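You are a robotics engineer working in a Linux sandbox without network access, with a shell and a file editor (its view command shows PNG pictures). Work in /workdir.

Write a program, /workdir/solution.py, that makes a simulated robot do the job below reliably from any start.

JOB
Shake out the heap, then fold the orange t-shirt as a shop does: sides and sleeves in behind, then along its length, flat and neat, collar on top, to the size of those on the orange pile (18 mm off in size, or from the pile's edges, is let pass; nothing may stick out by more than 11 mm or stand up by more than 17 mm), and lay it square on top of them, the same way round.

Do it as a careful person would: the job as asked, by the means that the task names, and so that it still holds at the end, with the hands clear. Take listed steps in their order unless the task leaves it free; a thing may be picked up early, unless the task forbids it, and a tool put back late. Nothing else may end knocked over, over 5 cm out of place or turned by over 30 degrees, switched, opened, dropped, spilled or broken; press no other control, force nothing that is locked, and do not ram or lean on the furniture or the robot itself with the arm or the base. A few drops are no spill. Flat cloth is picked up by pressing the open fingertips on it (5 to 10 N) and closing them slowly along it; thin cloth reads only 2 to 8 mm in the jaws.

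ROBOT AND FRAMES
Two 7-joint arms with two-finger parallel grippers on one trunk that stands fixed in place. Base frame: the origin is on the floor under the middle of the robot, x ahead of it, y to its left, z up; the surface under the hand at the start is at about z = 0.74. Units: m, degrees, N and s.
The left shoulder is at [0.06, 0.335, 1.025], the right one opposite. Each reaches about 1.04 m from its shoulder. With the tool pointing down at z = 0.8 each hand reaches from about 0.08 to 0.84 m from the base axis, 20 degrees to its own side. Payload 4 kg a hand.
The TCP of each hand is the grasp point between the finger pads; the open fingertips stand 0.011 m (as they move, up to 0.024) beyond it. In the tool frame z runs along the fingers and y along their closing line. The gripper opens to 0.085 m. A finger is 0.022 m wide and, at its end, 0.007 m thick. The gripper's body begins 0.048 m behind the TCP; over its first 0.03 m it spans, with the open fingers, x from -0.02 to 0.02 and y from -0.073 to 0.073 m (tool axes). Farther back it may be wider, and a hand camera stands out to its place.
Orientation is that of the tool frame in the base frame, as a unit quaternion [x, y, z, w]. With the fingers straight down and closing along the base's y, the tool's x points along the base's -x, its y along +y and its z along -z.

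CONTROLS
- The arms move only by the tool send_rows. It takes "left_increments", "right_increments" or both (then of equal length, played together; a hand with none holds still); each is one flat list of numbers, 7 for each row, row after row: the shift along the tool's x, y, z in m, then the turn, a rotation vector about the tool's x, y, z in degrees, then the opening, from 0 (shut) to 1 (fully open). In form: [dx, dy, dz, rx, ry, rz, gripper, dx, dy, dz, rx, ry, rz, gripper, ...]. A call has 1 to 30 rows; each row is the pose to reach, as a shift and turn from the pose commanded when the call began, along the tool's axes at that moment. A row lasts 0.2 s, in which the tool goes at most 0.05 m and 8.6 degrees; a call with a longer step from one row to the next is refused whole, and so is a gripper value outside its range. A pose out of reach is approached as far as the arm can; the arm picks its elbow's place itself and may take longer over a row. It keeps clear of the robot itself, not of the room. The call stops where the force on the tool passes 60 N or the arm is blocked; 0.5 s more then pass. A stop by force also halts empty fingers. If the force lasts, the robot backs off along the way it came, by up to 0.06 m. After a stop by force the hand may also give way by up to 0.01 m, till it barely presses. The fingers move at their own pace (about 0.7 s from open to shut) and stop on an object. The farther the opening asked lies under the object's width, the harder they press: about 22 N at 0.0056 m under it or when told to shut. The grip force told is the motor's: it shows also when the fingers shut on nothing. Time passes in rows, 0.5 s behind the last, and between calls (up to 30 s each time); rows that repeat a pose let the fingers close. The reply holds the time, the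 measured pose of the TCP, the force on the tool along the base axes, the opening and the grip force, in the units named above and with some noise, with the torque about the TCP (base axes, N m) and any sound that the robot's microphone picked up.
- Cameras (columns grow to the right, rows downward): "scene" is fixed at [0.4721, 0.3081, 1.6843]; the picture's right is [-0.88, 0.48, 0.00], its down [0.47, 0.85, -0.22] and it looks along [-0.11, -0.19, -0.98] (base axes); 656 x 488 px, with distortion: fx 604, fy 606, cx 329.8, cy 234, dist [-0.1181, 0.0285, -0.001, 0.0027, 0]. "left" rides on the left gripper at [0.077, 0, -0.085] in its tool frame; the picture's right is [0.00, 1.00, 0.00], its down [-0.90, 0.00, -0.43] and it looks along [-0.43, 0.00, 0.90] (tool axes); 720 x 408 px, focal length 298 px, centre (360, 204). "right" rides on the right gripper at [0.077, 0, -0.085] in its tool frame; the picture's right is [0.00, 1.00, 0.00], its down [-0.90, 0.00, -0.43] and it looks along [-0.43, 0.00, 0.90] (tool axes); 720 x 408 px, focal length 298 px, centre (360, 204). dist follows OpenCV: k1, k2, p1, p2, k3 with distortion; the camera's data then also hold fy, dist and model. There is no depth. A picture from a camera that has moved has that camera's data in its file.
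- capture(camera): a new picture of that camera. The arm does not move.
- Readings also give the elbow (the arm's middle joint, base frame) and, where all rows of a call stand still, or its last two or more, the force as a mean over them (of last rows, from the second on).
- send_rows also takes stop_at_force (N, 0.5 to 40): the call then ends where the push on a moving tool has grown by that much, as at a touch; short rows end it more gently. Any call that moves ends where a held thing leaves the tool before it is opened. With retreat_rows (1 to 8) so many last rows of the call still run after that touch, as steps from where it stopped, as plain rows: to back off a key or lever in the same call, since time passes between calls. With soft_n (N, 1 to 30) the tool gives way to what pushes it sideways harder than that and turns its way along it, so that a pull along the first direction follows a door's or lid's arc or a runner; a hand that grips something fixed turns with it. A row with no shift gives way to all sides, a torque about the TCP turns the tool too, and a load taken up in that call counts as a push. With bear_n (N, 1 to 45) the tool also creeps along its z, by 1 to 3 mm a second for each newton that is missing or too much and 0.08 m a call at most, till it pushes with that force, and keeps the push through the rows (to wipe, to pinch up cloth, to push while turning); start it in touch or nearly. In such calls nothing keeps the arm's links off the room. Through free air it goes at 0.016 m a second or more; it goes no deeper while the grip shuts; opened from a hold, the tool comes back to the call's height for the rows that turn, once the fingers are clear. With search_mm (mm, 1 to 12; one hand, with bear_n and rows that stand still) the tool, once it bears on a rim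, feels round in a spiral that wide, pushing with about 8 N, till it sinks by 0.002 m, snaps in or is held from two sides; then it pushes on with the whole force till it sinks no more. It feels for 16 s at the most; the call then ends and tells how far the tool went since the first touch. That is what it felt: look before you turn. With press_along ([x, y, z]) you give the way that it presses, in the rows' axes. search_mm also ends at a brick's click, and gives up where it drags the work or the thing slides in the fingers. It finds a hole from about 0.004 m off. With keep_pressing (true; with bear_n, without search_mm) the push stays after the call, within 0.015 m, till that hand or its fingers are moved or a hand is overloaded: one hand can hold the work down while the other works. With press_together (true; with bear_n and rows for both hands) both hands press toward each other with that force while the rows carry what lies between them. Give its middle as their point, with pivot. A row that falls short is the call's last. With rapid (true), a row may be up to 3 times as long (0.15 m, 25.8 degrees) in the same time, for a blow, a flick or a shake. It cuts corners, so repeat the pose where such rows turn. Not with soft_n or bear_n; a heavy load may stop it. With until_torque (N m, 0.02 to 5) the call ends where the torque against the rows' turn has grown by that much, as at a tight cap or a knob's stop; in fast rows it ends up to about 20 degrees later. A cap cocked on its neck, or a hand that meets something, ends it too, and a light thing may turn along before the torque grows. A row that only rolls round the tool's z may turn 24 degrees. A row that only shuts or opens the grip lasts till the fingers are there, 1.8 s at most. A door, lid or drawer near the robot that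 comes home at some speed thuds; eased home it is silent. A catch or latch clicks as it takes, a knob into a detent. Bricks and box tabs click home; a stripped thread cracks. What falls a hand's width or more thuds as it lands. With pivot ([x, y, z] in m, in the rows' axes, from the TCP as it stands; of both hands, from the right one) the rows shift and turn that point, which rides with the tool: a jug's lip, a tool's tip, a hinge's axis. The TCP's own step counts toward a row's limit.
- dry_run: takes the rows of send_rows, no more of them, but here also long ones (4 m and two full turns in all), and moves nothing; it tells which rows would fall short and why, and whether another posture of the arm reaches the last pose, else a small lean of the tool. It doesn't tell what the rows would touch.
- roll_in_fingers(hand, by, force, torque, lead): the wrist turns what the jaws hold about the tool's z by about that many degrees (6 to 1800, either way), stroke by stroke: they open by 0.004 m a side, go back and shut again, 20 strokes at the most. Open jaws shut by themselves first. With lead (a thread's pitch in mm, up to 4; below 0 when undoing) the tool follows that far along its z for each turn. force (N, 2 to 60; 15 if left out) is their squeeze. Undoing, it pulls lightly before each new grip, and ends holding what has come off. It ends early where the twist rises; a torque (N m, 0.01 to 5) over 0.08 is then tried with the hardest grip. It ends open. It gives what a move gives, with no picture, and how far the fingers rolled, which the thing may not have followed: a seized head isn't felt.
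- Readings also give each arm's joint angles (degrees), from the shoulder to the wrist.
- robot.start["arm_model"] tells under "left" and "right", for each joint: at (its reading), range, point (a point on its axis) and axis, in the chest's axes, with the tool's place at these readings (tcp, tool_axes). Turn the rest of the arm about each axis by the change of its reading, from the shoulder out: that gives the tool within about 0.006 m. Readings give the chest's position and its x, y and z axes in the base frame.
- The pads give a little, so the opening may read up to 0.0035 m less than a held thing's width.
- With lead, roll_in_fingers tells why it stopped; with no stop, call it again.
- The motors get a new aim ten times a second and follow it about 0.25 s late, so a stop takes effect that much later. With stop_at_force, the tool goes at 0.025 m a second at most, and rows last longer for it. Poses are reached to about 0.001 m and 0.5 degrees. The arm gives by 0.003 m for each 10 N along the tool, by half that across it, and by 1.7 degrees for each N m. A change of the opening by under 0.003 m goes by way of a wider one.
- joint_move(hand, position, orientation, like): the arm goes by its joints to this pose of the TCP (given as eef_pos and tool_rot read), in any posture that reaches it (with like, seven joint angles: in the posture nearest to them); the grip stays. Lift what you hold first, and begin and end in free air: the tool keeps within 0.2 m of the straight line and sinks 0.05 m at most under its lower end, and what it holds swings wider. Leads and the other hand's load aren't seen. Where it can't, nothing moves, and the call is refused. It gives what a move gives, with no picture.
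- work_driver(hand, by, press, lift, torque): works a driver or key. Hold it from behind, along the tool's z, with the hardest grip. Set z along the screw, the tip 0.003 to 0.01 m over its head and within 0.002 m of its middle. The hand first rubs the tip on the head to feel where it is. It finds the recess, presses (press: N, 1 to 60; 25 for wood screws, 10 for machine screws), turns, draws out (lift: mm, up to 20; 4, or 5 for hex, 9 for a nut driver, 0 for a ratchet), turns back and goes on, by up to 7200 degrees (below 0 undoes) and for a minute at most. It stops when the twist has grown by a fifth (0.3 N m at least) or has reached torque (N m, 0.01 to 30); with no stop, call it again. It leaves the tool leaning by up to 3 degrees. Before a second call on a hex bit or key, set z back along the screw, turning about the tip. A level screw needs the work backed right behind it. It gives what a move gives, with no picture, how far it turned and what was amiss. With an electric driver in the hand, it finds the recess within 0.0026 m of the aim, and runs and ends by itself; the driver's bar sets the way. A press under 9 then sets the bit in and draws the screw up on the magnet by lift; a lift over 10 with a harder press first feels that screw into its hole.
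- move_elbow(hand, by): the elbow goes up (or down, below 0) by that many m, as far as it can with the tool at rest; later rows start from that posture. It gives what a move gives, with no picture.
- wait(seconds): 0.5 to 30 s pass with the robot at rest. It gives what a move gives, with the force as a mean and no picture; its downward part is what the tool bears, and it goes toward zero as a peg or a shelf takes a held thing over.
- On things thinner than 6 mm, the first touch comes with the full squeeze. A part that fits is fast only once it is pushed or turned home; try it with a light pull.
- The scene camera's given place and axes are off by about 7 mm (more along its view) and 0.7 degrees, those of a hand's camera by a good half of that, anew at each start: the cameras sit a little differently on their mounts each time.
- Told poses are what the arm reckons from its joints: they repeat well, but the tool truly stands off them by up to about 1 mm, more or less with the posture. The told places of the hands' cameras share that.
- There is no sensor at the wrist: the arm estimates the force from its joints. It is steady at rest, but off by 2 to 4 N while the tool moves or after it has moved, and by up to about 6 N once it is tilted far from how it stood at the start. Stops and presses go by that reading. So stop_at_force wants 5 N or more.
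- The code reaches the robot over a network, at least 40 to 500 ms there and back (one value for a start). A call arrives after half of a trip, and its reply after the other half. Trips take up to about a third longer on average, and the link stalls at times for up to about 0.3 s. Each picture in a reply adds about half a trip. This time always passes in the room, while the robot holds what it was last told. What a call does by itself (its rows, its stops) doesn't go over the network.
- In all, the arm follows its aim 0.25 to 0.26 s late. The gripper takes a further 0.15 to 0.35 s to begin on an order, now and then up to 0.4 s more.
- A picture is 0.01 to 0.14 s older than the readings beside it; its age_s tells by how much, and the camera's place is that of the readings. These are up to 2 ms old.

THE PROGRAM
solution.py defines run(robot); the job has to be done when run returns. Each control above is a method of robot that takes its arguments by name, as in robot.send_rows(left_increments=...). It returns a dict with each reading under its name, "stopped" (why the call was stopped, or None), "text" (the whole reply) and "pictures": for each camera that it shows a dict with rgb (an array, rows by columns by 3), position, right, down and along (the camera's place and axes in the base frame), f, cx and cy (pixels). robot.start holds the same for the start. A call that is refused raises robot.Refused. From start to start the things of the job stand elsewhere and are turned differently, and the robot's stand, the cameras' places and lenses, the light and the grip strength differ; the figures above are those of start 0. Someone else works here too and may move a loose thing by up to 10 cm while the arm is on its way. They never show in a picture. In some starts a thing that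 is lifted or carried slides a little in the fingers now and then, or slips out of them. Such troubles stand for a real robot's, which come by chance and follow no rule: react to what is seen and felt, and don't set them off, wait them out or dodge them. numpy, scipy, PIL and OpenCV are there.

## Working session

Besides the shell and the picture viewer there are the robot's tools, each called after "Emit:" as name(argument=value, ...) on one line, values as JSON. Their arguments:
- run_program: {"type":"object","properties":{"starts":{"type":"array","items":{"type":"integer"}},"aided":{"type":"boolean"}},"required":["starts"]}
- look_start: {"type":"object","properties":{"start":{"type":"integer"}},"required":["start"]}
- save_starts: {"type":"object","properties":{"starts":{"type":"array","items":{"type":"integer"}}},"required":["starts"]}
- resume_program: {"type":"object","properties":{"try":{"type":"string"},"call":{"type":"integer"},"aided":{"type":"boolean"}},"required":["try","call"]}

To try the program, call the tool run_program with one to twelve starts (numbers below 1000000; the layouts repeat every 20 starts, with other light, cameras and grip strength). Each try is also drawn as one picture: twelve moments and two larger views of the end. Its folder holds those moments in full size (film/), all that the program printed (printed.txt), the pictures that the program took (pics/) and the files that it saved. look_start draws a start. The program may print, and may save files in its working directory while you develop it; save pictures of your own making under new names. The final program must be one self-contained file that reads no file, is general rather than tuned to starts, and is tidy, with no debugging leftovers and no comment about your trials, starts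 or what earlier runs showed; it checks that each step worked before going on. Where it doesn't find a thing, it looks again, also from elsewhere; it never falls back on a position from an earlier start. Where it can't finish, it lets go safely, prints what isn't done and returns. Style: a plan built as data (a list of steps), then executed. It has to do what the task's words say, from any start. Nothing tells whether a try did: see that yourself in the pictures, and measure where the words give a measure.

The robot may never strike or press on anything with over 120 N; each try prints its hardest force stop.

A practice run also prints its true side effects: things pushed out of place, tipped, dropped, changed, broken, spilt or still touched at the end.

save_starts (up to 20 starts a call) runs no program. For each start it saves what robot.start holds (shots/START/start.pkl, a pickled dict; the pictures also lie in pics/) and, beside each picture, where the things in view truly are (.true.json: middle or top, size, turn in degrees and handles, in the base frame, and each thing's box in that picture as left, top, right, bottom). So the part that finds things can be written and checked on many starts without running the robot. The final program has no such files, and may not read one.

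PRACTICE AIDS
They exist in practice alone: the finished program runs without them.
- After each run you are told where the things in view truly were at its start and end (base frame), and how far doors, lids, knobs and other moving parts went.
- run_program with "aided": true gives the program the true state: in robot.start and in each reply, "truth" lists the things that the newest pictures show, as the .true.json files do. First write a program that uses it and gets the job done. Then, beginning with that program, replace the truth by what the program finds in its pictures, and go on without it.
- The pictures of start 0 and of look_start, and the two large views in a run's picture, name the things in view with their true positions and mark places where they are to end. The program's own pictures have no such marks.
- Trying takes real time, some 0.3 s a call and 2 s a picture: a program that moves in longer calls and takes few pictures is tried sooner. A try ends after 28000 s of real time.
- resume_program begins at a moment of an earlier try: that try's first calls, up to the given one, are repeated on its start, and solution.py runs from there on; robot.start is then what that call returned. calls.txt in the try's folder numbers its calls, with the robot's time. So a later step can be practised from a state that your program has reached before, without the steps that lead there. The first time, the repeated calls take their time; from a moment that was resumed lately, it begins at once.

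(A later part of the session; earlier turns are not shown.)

```bash
cd /workdir/dev; cat core/a_arms.py core/b_eye.py
```

```text
"""Shake out a heaped t-shirt, fold it as a shop does and lay it square on the pile."""
from contextlib import suppress
from dataclasses import dataclass, replace

import cv2
import numpy as np
from scipy import ndimage
from scipy.optimize import least_squares
from scipy.spatial.transform import Rotation
from scipy.stats import theilslopes

HANDS = ("left", "right")
SHOULDER = {"left": np.array([0.06, 0.335, 1.025]), "right": np.array([0.06, -0.335, 1.025])}
UPPER_ARM, FOREARM, WRIST_TO_TIP = 0.421, 0.314, 0.332
TCP_TO_TIP = 0.022
TIP_TO_CAMERA = np.array([0.077, 0.0, -0.107])
HALF_JAW = 0.0425
TABLE = 0.74
UP = np.array([0.0, 0.0, 1.0])
UPRIGHT = Rotation.identity()


class Trouble(Exception):
    """A step did not work."""


def vec(*values):
    return np.array(values, float)


def unit(v):
    return np.asarray(v, float) / (np.linalg.norm(v) + 1e-12)


def left_of(v):
    return vec(-v[1], v[0])


def heading(degrees):
    return vec(np.cos(np.radians(degrees)), np.sin(np.radians(degrees)))


def bearing(v):
    return np.degrees(np.arctan2(v[1], v[0]))


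def above(xy, height):
    return vec(xy[0], xy[1], TABLE + height)


def flat(xy):
    return vec(xy[0], xy[1], 0.0)


def pointing(way, degrees):
    """The lean that swings the fingertips from straight down toward `way`."""
    return Rotation.from_rotvec(np.radians(degrees) * np.cross(unit(flat(way)), UP))


# ---------------------------------------------------------------- the arms

@dataclass
class Pose:
    """The shut fingertips' place; the tool's turn about the vertical, its lean and its opening."""
    tip: np.ndarray
    yaw: float
    lean: Rotation
    grip: float

    @property
    def rot(self):
        return self.lean * Rotation.from_euler("z", self.yaw, degrees=True) * Rotation.from_quat([0, 1, 0, 0])

    @property
    def tcp(self):
        return self.tip - TCP_TO_TIP * self.rot.apply(UP)

    def toward(self, other, part):
        lean = self.lean * Rotation.from_rotvec(part * (self.lean.inv() * other.lean).as_rotvec())
        return Pose(self.tip + part * (other.tip - self.tip), self.yaw + part * (other.yaw - self.yaw),
                    lean, self.grip + part * (other.grip - self.grip))


def stretch(hand, tip, axis):
    """How far the wrist is from the shoulder, and how far it is bent with the elbow up."""
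    wrist = tip - WRIST_TO_TIP * axis - SHOULDER[hand]
    reach = np.linalg.norm(wrist)
    out = wrist / reach
    along = (UPPER_ARM ** 2 - FOREARM ** 2 + reach ** 2) / (2 * reach)
    elbow = along * out + np.sqrt(max(0.0, UPPER_ARM ** 2 - along ** 2)) * unit(UP - out * out[2])
    return reach, np.degrees(np.arccos(np.clip(unit(wrist - elbow) @ axis, -1, 1)))


def least_lean(hand, tip, start=UPRIGHT, way=None, farthest=0.7):
    """The least further lean, outward or toward `way`, with which the arm reaches `tip` at ease."""
    out = (tip - SHOULDER[hand])[:2]
    way = out if way is None else way * np.sign(way @ out)
    sense = -1 if stretch(hand, tip, start.apply(-UP))[0] < 0.31 else 1
    for degrees in range(0, 75 * sense, sense):
        lean = pointing(way, degrees) * start
        reach, bend = stretch(hand, tip, lean.apply(-UP))
        if 0.31 <= reach <= farthest and bend <= 105:
            return lean
    raise Trouble(f"the {hand} hand cannot reach {np.round(tip, 2)}")


def level_lean(hand, tip, yaw, wish):
    """The lean that keeps both fingertips at the same height, as near as may be to `wish` (a way times degrees)."""
    return least_lean(hand, tip, pointing(heading(yaw), heading(yaw) @ wish), way=heading(yaw))


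def nearest_yaw(closing, near):
    """The yaw nearest to `near` at which the jaws close along `closing`."""
    return (bearing(closing) - near) % 180 + near - 90


class Arms:
    """Moves the hands through legs. A leg gives, for each hand, the fields of Pose that change."""
    EASY_JOINTS = {"left": [-10, 25, 10, 60, 0, 95, -70], "right": [50, 25, 15, 80, -10, 75, 60]}

    def __init__(self, robot):
        self.robot = robot
        self.reply = robot.start
        self.pose = {}
        for hand in HANDS:
            width = self.width(hand)
            self.measure(hand, -90.0, min(1.0, width / (2 * HALF_JAW)) if width > 0.015 else 0.0)

    def measure(self, hand, near_yaw, grip):
        rot = Rotation.from_quat(self.reply[hand + "_tool_rot"])
        axis = rot.apply(UP)
        lean = pointing(axis[:2], np.degrees(np.arccos(np.clip(-axis[2], -1, 1))))
        yaw = (bearing((lean.inv() * rot).apply([-1, 0, 0])) - near_yaw + 180) % 360 + near_yaw - 180
        self.pose[hand] = Pose(np.array(self.reply[hand + "_eef_pos"]) + TCP_TO_TIP * axis, yaw, lean, grip)

    def tip(self, hand):
        return self.pose[hand].tip.copy()

    def width(self, hand):
        return self.reply[hand + "_gripper_width"]

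    def holds(self, hand):
        return self.pose[hand].grip == 0 and self.width(hand) > 0.0007

    def check_hold(self, hands):
        for hand in hands:
            if not self.holds(hand):
                raise Trouble(f"the {hand} hand has no cloth in it")

    def rows(self, legs, step, turn):
        """Cuts the legs into rows, each a Pose for every hand that moves."""
        now = {hand: self.pose[hand] for hand in HANDS if any(hand in leg for leg in legs)}
        rows = []
        for leg in legs:
            goal, count = {}, leg.get("rows", 1)
            for hand, pose in now.items():
                change = dict(leg.get(hand, {}))
                if "tip" in change and "lean" not in change:
                    change["lean"] = least_lean(hand, change["tip"])
                goal[hand] = replace(pose, **change)
                swing = np.degrees((pose.lean.inv() * goal[hand].lean).magnitude())
                angle = np.hypot(abs(goal[hand].yaw - pose.yaw), swing) + 0.3 * min(swing, abs(goal[hand].yaw - pose.yaw))
                way = np.linalg.norm(goal[hand].tip - pose.tip) + TCP_TO_TIP * np.radians(swing)
                count = max(count, int(np.ceil(way / leg.get("step", step))), int(np.ceil(angle / turn)))
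            rows += [{hand: now[hand].toward(goal[hand], k / count) for hand in now} for k in range(1, count + 1)]
            now = goal
        return rows

    def send(self, rows, **options):
        """One call of send_rows. Tells whether the hands came to its last row."""
        increments = {}
        for hand in rows[0]:
            origin, back = self.pose[hand].tcp, self.pose[hand].rot.inv()
            increments[hand + "_increments"] = [
                float(value) for row in rows for value in
                (*back.apply(row[hand].tcp - origin), *(back * row[hand].rot).as_rotvec(degrees=True), row[hand].grip)]
        self.reply = self.robot.send_rows(**increments, **options)
        arrived = not self.reply["stopped"]
        for hand, goal in rows[-1].items():
            self.measure(hand, (self.pose[hand].yaw + goal.yaw) / 2, goal.grip)
            arrived = arrived and np.linalg.norm(self.tip(hand) - goal.tip) < 0.015
        if arrived and "bear_n" not in options:
            self.pose.update(rows[-1])
        return arrived

    def move(self, *legs, step=0.048, turn=8.2, **options):
        """Plays the legs. After a stop in mid-air with the cloth still in hand it goes on, twice at most."""
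        rows, stops = self.rows(legs, step, turn), 0
        while rows:
            part, rows = rows[:30], rows[30:]
            held = [hand for hand in part[0] if self.holds(hand) and all(row[hand].grip == 0 for row in part)]
            arrived = self.send(part, **options)
            self.check_hold(held)
            if not arrived:
                stops += 1
                if stops > 2 or not held or not self.reply["stopped"]:
                    raise Trouble(f"a move fell short ({self.reply['stopped'] or 'out of reach'})")
                gaps = [sum(np.linalg.norm(row[hand].tip - self.tip(hand)) for hand in row) for row in part]
                rest = part[int(np.argmin(gaps)):] + rows
                rows = self.rows([{hand: vars(pose) for hand, pose in rest[0].items()}], step / 2, turn) + rest[1:]

    def ease(self, hand):
        """Brings an empty arm that has wound itself up back into its usual posture."""
        joints = self.reply[hand + "_joint angles"]
        if joints[1] > 0 and abs(joints[2] - self.EASY_JOINTS[hand][2]) < 60:
            return
        goal = Pose(above((0.5, 0.45 if hand == "left" else -0.1), 0.35), -90.0, UPRIGHT, self.pose[hand].grip)
        with suppress(self.robot.Refused):
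            self.reply = self.robot.joint_move(hand=hand, position=goal.tcp.tolist(),
                                               orientation=goal.rot.as_quat().tolist(), like=self.EASY_JOINTS[hand])
            self.measure(hand, goal.yaw, goal.grip)

    def camera_at(self, hand, xy, height, yaw=-90.0, tipped=14):
        """The change that puts the hand's camera over `xy`, with the open fingers out of its way."""
        lean = start = pointing(heading(yaw + 180), tipped)
        for _ in range(3):
            tip = above(xy, height) - Pose(None, yaw, lean, 1.0).rot.apply(TIP_TO_CAMERA)
            lean = least_lean(hand, tip, start)
        return dict(tip=tip, yaw=yaw, lean=lean, grip=1.0)


# ---------------------------------------------------------------- seeing

CELL = 0.002
GRID = np.stack(np.meshgrid(np.arange(0.08, 1.0, CELL), np.arange(-0.4, 0.78, CELL), indexing="ij"), -1)
OPEN_FINGER = np.array([(180, 230), (280, 230), (280, 310), (240, 408), (0, 408), (0, 300), (110, 290)])
MOUNT_SCATTER = np.array([0.004, 0.004, 0.006, 0.007, 0.007, 0.007])
SHEET_HEIGHT = 0.004


class Photo:
    """A hand camera's picture. Its tones are log red/green, green/blue and brightness against the bare table."""

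    def __init__(self, picture):
        self.camera = picture
        light = np.log(cv2.GaussianBlur(picture["rgb"].astype(np.float32), (0, 0), 0.7) + 4)
        tone = np.dstack([light[..., 0] - light[..., 1], light[..., 1] - light[..., 2], light[..., 0]])
        near_fingers = np.zeros(tone.shape[:2], np.uint8)
        for finger in OPEN_FINGER, OPEN_FINGER * [-1, 1] + [tone.shape[1], 0]:
            cv2.fillPoly(near_fingers, [finger.astype(np.int32)], 1)
        plain = tone[(near_fingers == 0) & (tone[..., 0] + tone[..., 1] < 0.6)]
        self.tone = tone - np.median(plain[plain[:, 2] >= np.median(plain[:, 2])], axis=0)
        fingers = (near_fingers > 0) & (self.tone[..., 2] < -0.8) & ~is_orange(self.tone)
        self.free = ~ndimage.binary_dilation(ndimage.binary_opening(fingers), iterations=5)

    def pixels(self, points, mount):
        """The rows and columns of points of the base frame. `mount` is how far the camera sits shifted and turned."""
        camera = self.camera
        axes = np.array([camera["right"], camera["down"], camera["along"]])
        local = ((points - camera["position"]) @ axes.T - mount[:3]) @ Rotation.from_rotvec(mount[3:]).as_matrix()
        scale = camera["f"] / np.maximum(local[..., 2], 1e-3)
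        return camera["cy"] - 0.5 + scale * local[..., 1], camera["cx"] - 0.5 + scale * local[..., 0]


def is_orange(tone):
    return (tone[..., 0] > 0.24) & (tone[..., 1] > 0.25) & (tone[..., 2] > -1.7)


def widened(mask, by):
    return ndimage.distance_transform_edt(~mask) * CELL <= by if mask.any() else mask


def fit_line(points):
    """Slope and offset of the line that most of the points follow."""
    if len(points) < 8:
        raise Trouble("an edge of the shirt is not where it should be")
    return np.array(theilslopes(points[:, 1], points[:, 0], method="joint")[:2])


@dataclass
class Frame:
    """A place on the table, with a direction along it; across is to its left."""
    origin: np.ndarray
    along: np.ndarray

    @property
    def across(self):
        return left_of(self.along)

    def world(self, along, across):
        return self.origin + along * self.along + across * self.across

    def local(self, xy):
        return (xy - self.origin) @ np.array([self.along, self.across]).T


class TopView:
    """Hand camera pictures laid onto a level plane, as maps over GRID."""

    def __init__(self, height):
        self.points = np.dstack([GRID, np.full(GRID.shape[:2], TABLE + height)])
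        self.tone = np.zeros(self.points.shape, np.float32)
        self.seen = np.zeros(GRID.shape[:2], bool)

    def add(self, photo, mount):
        row, column = (np.clip(v, -9, 9999).astype(np.float32) for v in photo.pixels(self.points, mount))
        new = (cv2.remap(photo.free.astype(np.uint8), column, row, cv2.INTER_NEAREST) > 0) & ~self.seen
        self.tone[new] = cv2.remap(photo.tone, column, row, cv2.INTER_LINEAR, borderMode=cv2.BORDER_REPLICATE)[new]
        self.seen |= new

    def patches(self, within=True):
        """The separate pieces of orange cloth, the largest first."""
        orange = ndimage.binary_closing(ndimage.binary_opening(is_orange(self.tone) & within), iterations=2)
        labels, count = ndimage.label(ndimage.binary_fill_holes(orange))
        sizes = np.bincount(labels.ravel(), minlength=count + 1)[1:] * CELL ** 2
        return [Patch(self, labels == k + 1) for k in np.argsort(-sizes) if sizes[k] > 0.003]

    def border(self, axis, start, end, strip):
        """The first straight edge that crosses `strip` of the other axis, going from `start` toward `end`."""
        ticks, others = (GRID[:, 0, 0], GRID[0, :, 1])[::1 - 2 * axis]
        tone, seen = (np.swapaxes(a, 0, axis)[:, (others > strip[0]) & (others < strip[1])] for a in (self.tone, self.seen))
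        steps = np.abs(tone[4:] - tone[:-4]).sum(axis=2) * (seen[4:] & seen[:-4])
        strength, ticks = np.median(steps, axis=1), ticks[2:-2]
        found = ticks[(strength > 0.15) & ((ticks - start) * (ticks - end) < 0)]
        return found[np.argmin(abs(found - start))] + np.sign(end - start) * 2 * CELL if len(found) else end


class Patch:
    """One piece of cloth as seen from above."""

    def __init__(self, view, mask):
        self.view, self.mask = view, mask
        self.points = GRID[mask]
        self.area = len(self.points) * CELL ** 2
        contour = max(cv2.findContours(mask.astype(np.uint8), cv2.RETR_EXTERNAL, cv2.CHAIN_APPROX_NONE)[0], key=len)
        self.outline = GRID[contour[:, 0, 1], contour[:, 0, 0]]
        self.out_of_sight = GRID[ndimage.binary_dilation(mask, iterations=3) & ~view.seen]
        tone = view.tone[mask]
        self.lettering = self.points[(tone[:, 0] < 0.3) & (tone[:, 1] < 0.1) & (tone[:, 2] < -0.7)]

    def tip(self, way):
        return self.outline[np.argmax(self.outline @ way)]

    def ends(self):
        """The two points that lie farthest apart, the right one first."""
        way = max((heading(degrees) for degrees in range(0, 180, 3)), key=lambda v: np.ptp(self.outline @ v))
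        return self.tip(-way), self.tip(way)

    def outward(self, tip):
        return unit(tip - self.points[np.linalg.norm(self.points - tip, axis=1) < 0.05].mean(axis=0))

    def edge(self, frame, way, low, high):
        """The outermost points toward `way` (along, across in the frame), over a stretch of the other axis."""
        axis = int(abs(way[1]))
        local = frame.local(self.points)
        slices = (local[abs(local[:, 1 - axis] - at) < 1.5 * CELL] for at in np.arange(low, high, 2 * CELL))
        return np.array([part[np.argmax(part @ way)] for part in slices if len(part)]).reshape(-1, 2)

    def box(self, way):
        """The frame at the middle of the smallest box round it, along the side nearest to `way`, and its size."""
        angle = cv2.minAreaRect(self.outline.astype(np.float32) * 1000)[2]
        frame = Frame(vec(0, 0), max((heading(angle + 90 * k) for k in range(4)), key=lambda v: v @ way))
        local = frame.local(self.outline)
        return Frame(frame.world(*(local.min(axis=0) + local.max(axis=0)) / 2), frame.along), np.ptp(local, axis=0) + CELL

    def hem(self, way):
        """The frame at the middle of a straight hem at the end toward `way`, along the shirt, and the hem's width."""
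        corners = [self.tip(way + side * left_of(way)) for side in (1, -1)]
        frame = Frame(np.mean(corners, axis=0), left_of(unit(corners[0] - corners[1])))
        width = np.linalg.norm(corners[0] - corners[1])
        if not 0.30 < width < 0.39:
            return None
        end = self.edge(frame, vec(-1, 0), -0.45 * width, 0.45 * width)
        sides = np.vstack([self.edge(frame, vec(0, side), 0.02, 0.17) for side in (1, -1)])
        if np.ptp(end[:, 0]) > 0.025 or np.abs(abs(sides[:, 1]) - width / 2).max() > 0.035:
            return None
        return frame, width


def fit_mount(photos, shirt):
    """How the camera sits on its mount: so that its pictures of the spread shirt's outline agree best."""
    rim = GRID[widened(shirt.mask, 0.012) & widened(~shirt.mask, 0.012)]
    points = np.column_stack([rim, np.full(len(rim), TABLE + SHEET_HEIGHT)])
    maps = [cv2.GaussianBlur(np.clip(photo.tone[..., :2].sum(axis=2), 0.25, 0.75), (0, 0), 2.0) for photo in photos]
    weights = np.array([ndimage.map_coordinates(1.0 * ndimage.binary_erosion(photo.free, iterations=10),
                                                photo.pixels(points, np.zeros(6)), order=0) for photo in photos])

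    def misfit(scaled):
        mount = (scaled - 1) * MOUNT_SCATTER
        seen = np.array([ndimage.map_coordinates(image, photo.pixels(points, mount), order=1, mode="nearest")
                         for photo, image in zip(photos, maps)])
        mean = (seen * weights).sum(axis=0) / np.maximum(weights.sum(axis=0), 1)
        return np.concatenate([((seen - mean) * weights).ravel(), 0.08 * (scaled - 1)])

    return (least_squares(misfit, np.ones(6), loss="soft_l1", f_scale=0.1, diff_step=0.01).x - 1) * MOUNT_SCATTER
```

```bash
cd /workdir/dev; cat core/c_1cloth.py core/c_2job.py
```

```text
# ---------------------------------------------------------------- handling cloth

FINGER_WIDTH = 0.022
NIP_OPENING = 0.45
NIP_HALF = NIP_OPENING * HALF_JAW
YAW_RANGE = {"left": (-290, -55), "right": (-250, 0)}


@dataclass
class Bite:
    """A place on the cloth's edge and the way out there; how much to take; how far the jaws may be turned off it."""
    edge: np.ndarray
    outward: np.ndarray
    depth: float = 0.028
    play: float = 15.0
    lean: tuple = (0.0, 0.0)


def touching(hand, spot, yaw, play, wish=(0.0, 0.0)):
    """The easiest pose within `play` of `yaw` in which both fingertips touch a level surface at `spot`."""
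    choices = {}
    for turn in np.linspace(-play, play, 13):
        try:
            lean = level_lean(hand, spot, yaw + turn, wish)
        except Trouble:
            continue
        angle, axis = lean.magnitude(), lean.apply(-UP)
        if angle < 1.0 and YAW_RANGE[hand][0] <= yaw + turn <= YAW_RANGE[hand][1]:
            corner = min(1.0, 4 * angle) * FINGER_WIDTH / 2 * (np.cos(angle) * unit(flat(axis)) + np.sin(angle) * UP)
            choices[np.linalg.norm(np.degrees(angle) * unit(axis[:2]) - wish) + abs(turn) * (0.25 + 25 / play)] = Pose(spot + corner, yaw + turn, lean, NIP_OPENING)
    if not choices:
        raise Trouble(f"the {hand} hand cannot touch the table at {np.round(spot[:2], 2)}")
    return choices[min(choices)]


def stand_off(hand, pose):
    """A pose over this one, drawn back if the hand leans: there the other arm is passed low."""
    tip = pose.tip + 0.06 * UP - 0.12 * flat(pose.lean.apply(-UP))
    return replace(pose, tip=tip, lean=least_lean(hand, tip, pose.lean))


class Hands(Arms):
    """Takes up, shakes and lets go of cloth."""

    def __init__(self, robot):
        super().__init__(robot)
        self.outer_finger = {}

    def holding(self):
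        return [hand for hand in HANDS if self.holds(hand)]

    def span(self):
        return np.linalg.norm(self.tip("left") - self.tip("right"))

    def aim(self, hand, bite, tilt):
        """The pose of the open jaws on the table at a bite, and the way to the outer finger."""
        near = np.clip(bearing(bite.edge - SHOULDER[hand][:2]) - 180, -200, -100)
        yaw = nearest_yaw(bite.outward, near)
        pose = touching(hand, above(bite.edge + (NIP_HALF - bite.depth) * bite.outward, 0), yaw, bite.play, bite.lean)
        outward = heading(bearing(bite.outward) + pose.yaw - yaw)
        return replace(pose, lean=pointing(-outward, tilt) * pose.lean), outward

    def come_down(self, poses, short):
        """Comes from above to `short` before the poses, along the fingers."""
        poses = {hand: replace(pose, tip=pose.tip - short * pose.lean.apply(-UP)) for hand, pose in poses.items()}
        self.move({hand: vars(stand_off(hand, pose)) for hand, pose in poses.items()},
                  *({hand: vars(replace(pose, tip=pose.tip + up * UP)) for hand, pose in poses.items()} for up in (0.04, 0)))

    def nip(self, bites, force=7.0, tilt=0.0, start=0.012):
        """Presses the open fingertips on the cloth. The inner finger stays put while the outer one sweeps the edge to it."""
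        poses, outward = {}, {}
        for hand, bite in bites.items():
            poses[hand], outward[hand] = self.aim(hand, bite, tilt)
            self.outer_finger[hand] = np.sign(poses[hand].rot.apply([0, 1, 0])[:2] @ outward[hand])
        self.come_down(poses, start)
        shut = {hand: dict(tip=self.tip(hand) - NIP_HALF * flat(outward[hand]), lean=self.pose[hand].lean, grip=0.0)
                for hand in bites}
        self.send(self.rows([{"rows": 4}, {"rows": 4, **shut}, {"rows": 2}], 0.04, 8), bear_n=force)
        self.check_hold(bites)

    def shifted(self, hand, by):
        return dict(tip=self.tip(hand) + by, lean=self.pose[hand].lean)

    def shake(self, by=0.06, times=2):
        hands = self.holding()
        self.move(*({hand: self.shifted(hand, -drop * UP) for hand in hands} for drop in (by, 0) * times),
                  step=0.14, rapid=True)

    def release(self, hands, sweep=0.012):
        """Opens with the inner finger at rest, so that the outer one strokes the edge flat, and lifts."""
        outward = {hand: unit(flat(self.pose[hand].rot.apply([0, self.outer_finger[hand], 0]))) for hand in hands}
        away = {hand: (NIP_HALF + sweep) * outward[hand] for hand in hands}
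        self.move({"rows": 4, **{hand: {**self.shifted(hand, NIP_HALF * outward[hand]), "grip": NIP_OPENING} for hand in hands}},
                  {"rows": 2, **{hand: self.shifted(hand, away[hand] + 0.003 * UP) for hand in hands}},
                  {hand: self.shifted(hand, away[hand] + 0.09 * UP) for hand in hands})

    def turn_over(self, ends, leans, rise=0.5, rows=12):
        """Carries the held edge over to `ends` as a page is turned. The hands turn so that the edge does not twist."""
        starts, goals = {hand: self.pose[hand] for hand in ends}, {}
        for hand, start in starts.items():
            skew = start.yaw - nearest_yaw(ends[hand] - start.tip, start.yaw)
            goals[hand] = replace(start, tip=ends[hand], yaw=start.yaw - 2 * skew, lean=leans[hand])

        def leg(part):
            changes = {}
            for hand, start in starts.items():
                pose, way = start.toward(goals[hand], part), ends[hand] - start.tip
                tip = start.tip + way * (1 - np.cos(np.pi * part)) / 2 + rise * np.linalg.norm(way) * np.sin(np.pi * part) * UP
                changes[hand] = dict(tip=tip, yaw=pose.yaw, lean=least_lean(hand, tip, pose.lean))
            return changes

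        self.move(*(leg(k / rows) for k in range(1, rows + 1)))

    def slide(self, poses, by, force=4.0):
        """Presses the fingertips on the cloth and slides it over the table."""
        self.come_down({hand: replace(pose, grip=0.3) for hand, pose in poses.items()}, 0.012)
        self.send(self.rows([{"rows": 4}, {hand: self.shifted(hand, flat(by[hand])) for hand in poses}], 0.015, 8), bear_n=force)
        self.move({hand: self.shifted(hand, 0.06 * UP) for hand in poses})

    def slip_off(self, ways, opening=0.2):
        """Opens a little and draws the fingers off the edge, each hand along its way."""
        self.move({hand: dict(grip=opening) for hand in ways}, {"rows": 3},
                  {"rows": 3, **{hand: self.shifted(hand, 0.025 * flat(way) + 0.015 * UP) for hand, way in ways.items()}},
                  {hand: self.shifted(hand, 0.04 * flat(way) + 0.07 * UP) for hand, way in ways.items()})

    def pull_taut(self, most):
        """Parts the hands until the cloth between them pulls, and gives the span with a little slack."""
        apart = unit(self.tip("left") - self.tip("right")) * max(0.0, most - self.span()) / 2
        self.send(self.rows([{"left": dict(tip=self.tip("left") + apart), "right": dict(tip=self.tip("right") - apart)}], 0.006, 8),
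                  stop_at_force=6)
        self.check_hold(HANDS)
        return self.span() - 0.012


class Pair:
    """Poses of two hands that hold the ends of one edge of the cloth and keep it from twisting."""

    def __init__(self, hands, span):
        self.span = span
        turn = bearing(hands.tip("left") - hands.tip("right")) - 90
        self.yaw = {hand: hands.pose[hand].yaw - turn for hand in HANDS}

    def at(self, frame, along, height, level=False):
        leg = {}
        for hand, side in zip(HANDS, (1, -1)):
            yaw = np.clip(self.yaw[hand] + bearing(frame.along), *YAW_RANGE[hand])
            leg[hand] = dict(tip=above(frame.world(along, side * self.span / 2), height), yaw=yaw)
            if level:
                leg[hand] = {**vars(touching(hand, leg[hand]["tip"], yaw, 24)), "grip": 0.0}
        return leg


# ---------------------------------------------------------------- the job

AHEAD = vec(1, 0)
PILE_TOP = 0.04
PARK = {"right": dict(tip=above((0.47, -0.28), 0.25), yaw=-130.0, grip=NIP_OPENING)}


class Job:
    def __init__(self, robot):
        self.robot = robot
        self.hands = Hands(robot)
        self.mount = np.zeros(6)
        self.mount_known = False
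        self.pile = self.pile_size = None
        self.lane = self.lane_width = None
        self.shirt = None

    # ---- looking

    def photo(self, xy, height, yaw):
        for hand in HANDS:
            self.hands.ease(hand)
        self.hands.move({"left": self.hands.camera_at("left", xy, height, yaw), **PARK})
        return Photo(self.robot.capture(camera="left")["pictures"]["left"])

    def find(self, choose, plane, viewpoints):
        """Looks from one viewpoint after the other until `choose` finds a patch that has been seen all round."""
        view, patch = TopView(plane), None
        for viewpoint in viewpoints:
            view.add(self.photo(*viewpoint), self.mount)
            patch = choose(view)
            if patch and len(patch.out_of_sight) < 12:
                break
        if patch is None:
            raise Trouble("the cloth is not in sight")
        return patch

    def find_pile(self):
        def folded(view):
            for patch in view.patches(GRID[..., 1] < 0.25):
                size = patch.box(AHEAD)[1]
                if len(patch.lettering) > 100 and patch.area > 0.82 * size.prod() and 0.17 < min(size) and max(size) < 0.3:
                    return patch

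        guess = self.pile.origin if self.pile else vec(0.44, -0.05)
        offsets = (0, 0.06), (0.12, 0.06), (-0.08, -0.04), (0.05, 0.15)
        patch = self.find(folded, PILE_TOP - 0.004, [(guess + offset, 0.44, -180) for offset in offsets])
        self.pile, self.pile_size = patch.box(patch.points.mean(axis=0) - patch.lettering.mean(axis=0))

    def look(self, along=0.3, height=0.56, plane=SHEET_HEIGHT):
        """The shirt as it lies now."""
        off_pile = np.any(abs(self.pile.local(GRID)) > self.pile_size / 2 + 0.018, axis=-1)

        def in_lane(view):
            return max(view.patches(off_pile), default=None, key=lambda patch: np.sum(abs(self.lane.local(patch.points)[:, 1]) < 0.2))

        offsets = (0, 0.06), (0, -0.1), (0.12, 0.16), (0.0, -0.22)
        self.shirt = self.find(in_lane, plane, [(self.lane.world(along + a, c), height, -90) for a, c in offsets])
        return self.shirt

    def survey(self):
        """Finds the pile, and the free lane of table between it and whatever stands on the left."""
        view = TopView(0)
        view.add(self.photo((0.51, 0.5), 0.56, -90), self.mount)
        near = view.border(0, 0.40, 0.2, (0.28, 0.58))
        left = view.border(1, 0.47, 0.68, (near + 0.03, near + 0.25))
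        self.find_pile()
        beside = GRID[np.all(abs(self.pile.local(GRID)) < self.pile_size / 2 + 0.015, axis=-1)]
        right = max(beside[beside[:, 0] < max(near + 0.25, self.pile.origin[0]), 1])
        self.lane = Frame(vec(near, min((left + right) / 2, right + 0.28)), AHEAD)
        self.lane_width = 2 * (left - self.lane.origin[1])

    def calibrate(self):
        if not self.mount_known:
            viewpoints = (0.42, 0.05, 0.56, -90), (0.33, 0.0, 0.4, -180), (0.3, -0.05, 0.56, -270)
            photos = [self.photo(self.lane.world(along, across), height, yaw) for along, across, height, yaw in viewpoints]
            self.mount, self.mount_known = fit_mount(photos, self.shirt), True

    # ---- shaking out

    def tip_bite(self, tip):
        return Bite(tip, self.shirt.outward(tip), depth=0.034, play=90)

    def draw_out(self):
        """Shakes the shirt out from the left hand and lays it down in a line, toward the left."""
        hands, lane = self.hands, self.lane
        hands.move({"left": dict(tip=hands.tip("left") + 0.1 * UP), **PARK},
                   {"left": dict(tip=above(lane.world(0.4, -0.14), 0.58), yaw=-180.0)})
        hands.shake(0.07)
        hands.move({"left": dict(tip=above(lane.world(0.49, -0.21), 0.5))},
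                   {"left": dict(tip=above(lane.world(0.15, 0.2), 0.03))})
        hands.release(["left"])

    def lay_toward_robot(self):
        """Shakes the shirt out between both hands and lays it down with the held edge nearest."""
        hands, lane = self.hands, self.lane
        pair = Pair(hands, hands.span() - 0.005)
        hands.move({hand: dict(tip=hands.tip(hand) + 0.12 * UP) for hand in HANDS}, pair.at(lane, 0.36, 0.5))
        pair.span = min(hands.pull_taut(min(pair.span + 0.12, 0.58)), self.lane_width - 0.04)
        hands.move(pair.at(lane, 0.36, 0.5))
        hands.shake()
        hands.move(pair.at(lane, 0.53, 0.46), {"rows": 2}, pair.at(lane, 0.53, 0.42), pair.at(lane, 0.17, 0.06),
                   pair.at(lane, 0.08, 0.012))
        hands.release(HANDS)

    def spread(self):
        """Hangs the shirt from its ends, then from what hung lowest, until it lands with a straight hem."""
        right, left = self.shirt.ends()
        for _ in range(4):
            self.hands.nip({"left": self.tip_bite(left), "right": self.tip_bite(right)})
            self.lay_toward_robot()
            shirt = self.look()
            if shirt.hem(AHEAD):
                return True
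            left, right, lowest = (shirt.tip(way) for way in (vec(-0.5, 1), vec(-0.5, -1), AHEAD))
            if np.linalg.norm(lowest - left) < np.linalg.norm(lowest - right):
                left = lowest
            else:
                right = lowest
        return False

    def shake_out(self):
        """Ends with the shirt face down and its hem farthest. Each round swaps its left and right, which turns it over."""
        self.look()
        for _ in range(8):
            self.hands.nip({"left": self.tip_bite(self.shirt.ends()[0])})
            self.draw_out()
            right, left = self.look().ends()
            if np.linalg.norm(left - right) > 0.47 and self.spread() and len(self.shirt.lettering) < 80:
                return
        raise Trouble("the shirt does not come out face down")

    def corner_bite(self, frame, side, **how):
        """A bite across a side edge, at the end where the frame has its origin."""
        across = np.median(self.shirt.edge(frame, vec(0, side), 0.008, 0.03)[:, 1])
        inside = across - side * 0.02
        along = np.median(self.shirt.edge(frame, vec(-1, 0), inside - 0.015, inside + 0.015)[:, 0])
        return Bite(frame.world(along + 0.014, across), side * frame.across, **how)

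    def lay_flat(self):
        """Lifts the shirt by the corners of its hem and lays it down again, collar and sleeves first.

        The sleeves droop to the side that was underneath, so the shirt first touches down on its other side.
        """
        hands, lane = self.hands, self.lane
        self.calibrate()
        hem = self.look().hem(AHEAD)
        if not hem:
            raise Trouble("the hem does not lie straight")
        hands.nip({hand: self.corner_bite(hem[0], side, play=10) for hand, side in zip(HANDS, (-1, 1))}, force=10, tilt=8)
        pair = Pair(hands, hands.span() + 0.005)
        hands.move({hand: dict(tip=hands.tip(hand) + vec(-0.02, 0, 0.12)) for hand in HANDS}, pair.at(lane, 0.38, 0.54))
        hands.shake()
        end = max(0.5, 0.72 - lane.origin[0])
        hands.move(pair.at(lane, 0.38, 0.48), pair.at(lane, 0.1, 0.2), {"rows": 4}, pair.at(lane, 0.14, 0.4), pair.at(lane, 0.14, 0.53))
        hands.move(pair.at(lane, end - 0.52, 0.51), {"rows": 5}, pair.at(lane, end - 0.48, 0.45), pair.at(lane, end - 0.27, 0.24),
                   pair.at(lane, end - 0.1, 0.05, level=True), pair.at(lane, end, 0.006, level=True))
        hands.release(HANDS)
        self.look()

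    # ---- folding

    def spine(self, sides, half_width=0.0):
        """The frame from the hem toward the collar: midway between two side edges, or `half_width` inside one."""
        shirt = self.shirt
        frame = Frame(vec(shirt.tip(AHEAD)[0], shirt.points[:, 1].mean()), -AHEAD)
        for _ in range(3):
            lines = [fit_line(shirt.edge(frame, vec(0, side), 0.05, 0.25)) - vec(0, side * half_width) for side in sides]
            slope, offset = np.mean(lines, axis=0)
            frame = Frame(frame.world(0, offset), unit(frame.along + slope * frame.across))
            frame.origin = frame.world(np.median(shirt.edge(frame, vec(-1, 0), -0.08, 0.08)[:, 0]), 0)
        return frame

    def fold(self, crease, bites, leans, loop, height, rise=0.5):
        """Folds over the line across `crease` at its origin; the flap points along it at first. `loop` is what the bend takes up."""
        hands = self.hands
        hands.nip(bites, force=9, tilt=5)
        ends = {}
        for hand in bites:
            out, across = crease.local(hands.tip(hand)[:2])
            ends[hand] = above(crease.world(loop - out, across), height)
        hands.turn_over(ends, leans, rise)
        peek(self, "held")
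        hands.slip_off({hand: -crease.along for hand in bites})

    def sleeve_bite(self, frame, side, at=0.335, **how):
        return Bite(frame.world(*np.median(self.shirt.edge(frame, vec(0, side), at, at + 0.025), axis=0)), side * frame.across, **how)

    def let_go(self):
        held = self.hands.holding()
        if len(held) == 2:
            self.hands.move(*({hand: dict(tip=above(self.hands.tip(hand), 0.08)) for hand in held},))
        for hand in held:
            self.hands.move({hand: dict(tip=above(self.lane.world(0.25, 0.1 if hand == "left" else -0.12), 0.06))})
        self.hands.move({hand: dict(grip=NIP_OPENING) for hand in HANDS}, {"rows": 3},
                        {hand: dict(tip=above(self.hands.tip(hand), max(0.15, self.hands.tip(hand)[2] - TABLE))) for hand in HANDS})
```

```bash
cd /workdir/dev; cat core/dbg.py x2.py x3.py m3.py mock.py
```

```text
# ---------------------------------------------------------------- development hooks
import os, pickle, time, traceback
T0 = time.time()
def say(*a):
    with open("log.txt", "a") as f: print(*a, file=f)
class Spy:
    def __init__(s, robot): s.r = robot; s.start = robot.start; s.Refused = robot.Refused; s.n = 0; s.last = robot.start; s.truth = robot.start.get("truth"); s.calls = 0
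    def __getattr__(s, name):
        def call(**kw):
            import sys
            rep = getattr(s.r, name)(**kw); s.calls += 1
            names = [f.name for f in traceback.extract_stack()[:-1] if f.name not in ("call", "send", "move", "<module>", "run", "picture", "photo", "find", "_run_code", "_run_module_as_main", "main", "<listcomp>", "<lambda>", "_run")]
            if name == "capture":
                s.n += 1; s.truth = rep.get("truth")
                if "Mock" not in type(s.r).__name__:
                    pickle.dump({"pic": rep["pictures"][kw["camera"]], "truth": s.truth, "state": {k: v for k, v in s.last.items() if k not in ("pictures", "truth")}}, open(f"cap_{s.n:03d}_{kw['camera']}_{(names or [0])[-1]}.pkl", "wb"))
                t = next((t for t in s.truth or [] if t["name"] == "orange t-shirt"), None)
                say(f"#{s.calls} cap {s.n} {kw['camera']} {'/'.join(names[-3:])}", f"open {t['lies_open']} top {t['top_z']}" if t and "lies_open" in t else "")
            else:
                s.last = rep
                say(f"#{s.calls} r{time.time()-T0:.0f} t{rep['t']:.0f} {'/'.join(names[-3:])} " + " ".join(f"{h[0].upper()}{np.round(rep[h+'_eef_pos'],3).tolist()} w{rep[h+'_gripper_width']*1000:.1f} F{np.linalg.norm(rep[h+'_force']):.0f}" for h in HANDS if h + "_increments" in kw or kw.get("hand") == h), ("STOP " + rep["stopped"][:110]) if rep["stopped"] else "", *[l[:200] for l in rep["text"].split("\n") if "out of reach" in l])
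            return rep
        return call
def run(robot):
    try: main(Spy(robot))
    except Exception as e:
        say(traceback.format_exc()); print("EXC", repr(e)[:100])
def state(j): say("STATE", dict(lane=j.lane.origin.round(4).tolist(), lw=round(float(j.lane_width), 3), pile=j.pile.origin.round(4).tolist(), pa=j.pile.along.round(4).tolist(), ps=j.pile_size.round(4).tolist(), mount=j.mount.round(5).tolist()))
def restore(robot, d):
    j = Job(robot); j.lane = Frame(vec(*d["lane"]), AHEAD); j.lane_width = d["lw"]; j.pile = Frame(vec(*d["pile"]), vec(*d["pa"])); j.pile_size = vec(*d["ps"]); j.mount = vec(*d["mount"]); j.mount_known = True
    return j
S15 = dict(lane=[0.218, 0.336], lw=0.56, pile=[0.3996, -0.0767], pa=[0.9864, 0.1644], ps=[0.2331, 0.2111], mount=[-0.0045, 0.002, 0.0024, -0.001, -0.0016, -0.0042])
def stereo(j, xy, h=0.36):
    for d in (-0.05, 0.05): j.photo(vec(*xy) + vec(d, 0.03), h, -90)
def peek(j, tag=""):
    j.robot.capture(camera="scene"); t = next((t for t in j.robot.truth or [] if t["name"] == "orange t-shirt"), None)
    if t:
        c = np.array(t["own_corners"]); n = np.array(t["neck"]); m = c[:2].mean(0); across = unit(c[0] - c[1]) * np.sign(c[0, 1] - c[1, 1]); down = unit(n - m); nor = unit(np.cross(down, across))
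        s = c[2:][np.argsort(-c[2:, 1])]
        say("PEEK", tag, "neck", n.tolist(), "tips(out of plane +x/up, across)", [(int(1000 * (p - m) @ nor), int(1000 * (p - n) @ across)) for p in s], "z", s[:, 2].tolist())
def main(robot):
    j = Job(robot); j.survey(); say("lane", j.lane, j.lane_width, j.pile, j.pile_size)
    for k in range(3):
        try:
            j.shake_out(); j.lay_flat(); say("mount", j.mount.round(4).tolist()); break
        except Trouble as e:
            say("TROUBLE", e); j.let_go()
def folds(j):
    H = j.hands; half = j.pile_size[1] / 2
    f = j.spine((1, -1)); out = f.across
    j.fold(Frame(f.world(0, half), out), {"left": j.corner_bite(f, 1, depth=0.02), "right": j.sleeve_bite(f, 1, depth=0.028)}, {"left": pointing(AHEAD + 1.2 * out, 35), "right": pointing(-out, 15)}, 0.012, 0.018)
    j.look(); f = j.spine((1,), half); say("after right", f)
    d = vec(0, 0.06 + half + 0.02 - f.origin[1])
    H.slide({"left": touching("left", above(f.world(0.07, 0.08), 0.004), -180, 10, (35, 0)), "right": touching("right", above(f.world(0.26, 0.08), 0.004), -90, 10, (0, 30))}, {h: d for h in HANDS})
    j.look(); f = j.spine((1,), half); out = -f.across; say("slid", f)
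    j.fold(Frame(f.world(0, -half), out), {"left": j.corner_bite(f, -1, depth=0.02, lean=(LL, 0)), "right": j.sleeve_bite(f, -1, depth=0.028, play=60, lean=RL * heading(RH))}, {"left": pointing(AHEAD + 0.7 * out, 40), "right": pointing(out, 45)}, 0.012, 0.018)
    j.look(); stereo(j, f.world(0.25, 0), 0.5)
def length(j):
    f = j.spine((1, -1)); out = -f.along; neck = f.local(j.shirt.points)[:, 0].max(); say("strip", f, neck)
    j.fold(Frame(f.world(neck - 0.236, 0), out), {h: Bite(f.world(0, s * 0.08), out, 0.028, 30, (0, 25 * s)) for h, s in zip(HANDS, (-1, 1))}, {h: pointing(out - s * f.across, 38) for h, s in zip(HANDS, (-1, 1))}, 0.014, 0.025, 0.33)
    j.look(0.17); stereo(j, f.world(0.37, 0), 0.4)
LL, RL, RH = 40, 45, 50
def main(robot):
    j = restore(robot, S15); j.look(); folds(j); length(j)
exec(open('/workdir/dev/m2.py').read().split("if __name__")[0])
g['say']=lambda *a:None
def shirt_poly(f,l=1,r=1):
    P=[(0,.172),(.29,.181),(.289,.2),(.38,.215),(.42,.184),(.468,.1),(.495,.054)]; F=[(0,.105),(.465,.105),(.495,.054)]
    return patch([f.world(a,c) for a,c in (P if l else F)]+[f.world(a,-c) for a,c in (P if r else F)[::-1]])
if __name__=='__main__':
  for L in LAY:
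    print('--',L); m,j=job(*L); W=j.lane.world; j.mount_known=True
    f=Frame(W(max(.51,.73-L[1]),-.025),heading(182)); f2=Frame(vec(f.origin[0],0.19),f.along); st=iter([(f,1,1),(f,0,1),(f2,0,1),(f2,0,0),(f2,0,0),(f2,0,0)])
    def look(a=0): j.photo(W(.3,.06),.56,-90); j.shirt=shirt_poly(*next(st)); return j.shirt
    j.look=look; look(); folds(j); length(j)
import pickle, numpy as np, sys
from scipy.spatial.transform import Rotation as Rot
S0=pickle.load(open('/workdir/shots/0/start.pkl','rb'))
def rodr(a,t):
    K=np.array([[0,-a[2],a[1]],[a[2],0,-a[0]],[-a[1],a[0],0]]); return np.eye(3)+np.sin(t)*K+(1-np.cos(t))*K@K
M={h:(np.array(S0['arm_model'][h]['point']),np.array([a/np.linalg.norm(a) for a in np.array(S0['arm_model'][h]['axis'])]),np.array(S0['arm_model'][h]['at']),np.array(S0['arm_model'][h]['tcp']),np.array(S0['arm_model'][h]['tool_axes']).T) for h in('left','right')}
C=np.array([0,0,1.025])
def fk(h,q):
    P,Ax,at,tcp,T=M[h]; R=np.eye(3); t=np.zeros(3); pts=[]; axes=[]
    for i in range(7):
        pts.append(R@P[i]+t+C); axes.append(R@Ax[i]); r=rodr(Ax[i],np.radians(q[i]-at[i])); t=R@(P[i]-r@P[i])+t; R=R@r
    return R@tcp+t+C, R@T, np.array(pts), np.array(axes)
def step(h,q,p,R):
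    q=np.array(q,float)
    for _ in range(30):
        a,Q,pts,ax=fk(h,q); e=np.r_[p-a,Rot.from_matrix(R@Q.T).as_rotvec()*0.3]
        n=np.linalg.norm(e)
        if n<2e-4: break
        if n>0.02: e*=0.02/n
        J=np.r_[np.cross(ax,a-pts).T,ax.T*0.3]
        q+=np.degrees(J.T@np.linalg.solve(J@J.T+1e-4*np.eye(6),e))
    return q,n
def segd(a,b,c,d):
    u=np.linspace(0,1,12)[:,None]; return np.linalg.norm((a+u*(b-a))[:,None]-(c+u*(d-c))[None],axis=2).min()
def caps(h,q):
    p,R,pts,_=fk(h,q); z=R[:,2]; x=R[:,0]
    return [('base',pts[0],pts[1],.05),('upper',pts[1],pts[3],.05),('fore',pts[3],pts[5],.045),('wrist',pts[5],p-.08*z,.045),('cam',p-.09*z+.08*x,p-.16*z+.06*x,.025),('fing',p-.08*z,p+.015*z,.02)]
class Refused(Exception): pass
class Mock:
    Refused=Refused
    def __init__(s,n=0,truth=None,q=None):
        s.start=pickle.load(open(f'/workdir/shots/{n}/start.pkl','rb')); s.q=q or {h:np.array(s.start[h+'_joint angles']) for h in('left','right')}
        s.g={h:1.0 for h in s.q}; s.t=0; s.n=0; s.truth=truth; s.start['truth']=truth; s.warn=[]; s.quiet=False; s.start.update(s.reply())
    def reply(s):
        d={'t':s.t,'stopped':None,'text':'','pictures':{}}
        for h in s.q:
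            p,R,pts,_=fk(h,s.q[h]); d.update({h+'_eef_pos':list(p),h+'_tool_rot':list(Rot.from_matrix(R).as_quat()),h+'_force':[0,0,0],h+'_gripper_width':max(0.004,0.085*s.g[h]),h+'_joint angles':s.q[h].round(1).tolist(),h+'_elbow':pts[3].round(3).tolist()})
        return d
    def capture(s,camera): return {'pictures':{camera:s.start['pictures'].get(camera) if s.start['pictures'] else None},'truth':s.truth}
    def joint_move(s,hand,position,orientation,like):
        s.q[hand]=like
        for _ in range(5): s.q[hand],e=step(hand,s.q[hand],np.array(position),Rot.from_quat(orientation).as_matrix())
        return s.reply()
    def wait(s,seconds): return s.reply()
    def send_rows(s,left_increments=None,right_increments=None,rapid=False,**kw):
        s.n+=1; rows={h:np.reshape(r,(-1,7)) for h,r in(('left',left_increments),('right',right_increments)) if r is not None}
        base={h:fk(h,s.q[h])[:2] for h in rows}; n=len(next(iter(rows.values()))); assert n<=30; w={}
        for h,r in rows.items():
            r0=np.r_[np.zeros((1,7)),r]; k=3 if rapid else 1
            assert np.linalg.norm(np.diff(r0[:,:3],axis=0),axis=1).max()<=0.05*k,'step'
            RR=Rot.from_rotvec(r0[:,3:6],degrees=True); assert np.degrees((RR[:-1].inv()*RR[1:]).magnitude()).max()<=8.6*k,'turn'
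        for i in range(n):
            for h,r in rows.items():
                p0,R0=base[h]; s.q[h],e=step(h,s.q[h],p0+R0@r[i,:3],R0@Rot.from_rotvec(r[i,3:6],degrees=True).as_matrix()); s.g[h]=r[i,6]; q=s.q[h]
                pts=fk(h,q)[2]
                for name,bad,v in(('err',e>2e-3,e),('j2',q[1]<0,q[1]),('j4',not 15<q[3]<142,q[3]),('j6',abs(q[5])>113,q[5]),('j7',abs(q[6])>168,q[6]),('j5',abs(q[4])>160,q[4]),('j3',abs(q[2])>70,q[2]),('wall',pts[3:,1].min()<-0.40,pts[3:,1].min())):
                    if bad: w[h+' '+name]=(i,round(float(v),3))
                for nm,a,b,rad in caps(h,q)[2:5]:
                    if min(a[2],b[2])-rad<0.745: w[h+' table '+nm]=(i,round(float(min(a[2],b[2])-rad),3))
            cl,cr=caps('left',s.q['left']),caps('right',s.q['right'])
            d=min((segd(a[1],a[2],b[1],b[2])-a[3]-b[3],a[0],b[0]) for a in cl for b in cr)
            if d[0]<0.03 and d[0]<w.get('arms',(0,1))[1]: w['arms']=(i,round(float(d[0]),3),d[1],d[2])
        s.t+=0.2*n+0.7
        if w:
            s.warn.append(w)
            if not s.quiet:
                import traceback; fr=[f for f in traceback.extract_stack() if f.filename=='sol' and f.name not in('call','send','move')][::-1]
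                print('call',s.n,[f'{f.name}:{f.lineno}' for f in fr[:3]],w)
        return s.reply()
def load(path='/workdir/solution.py'):
    g={}; exec(compile(open(path).read(),'sol','exec'),g); return g
```

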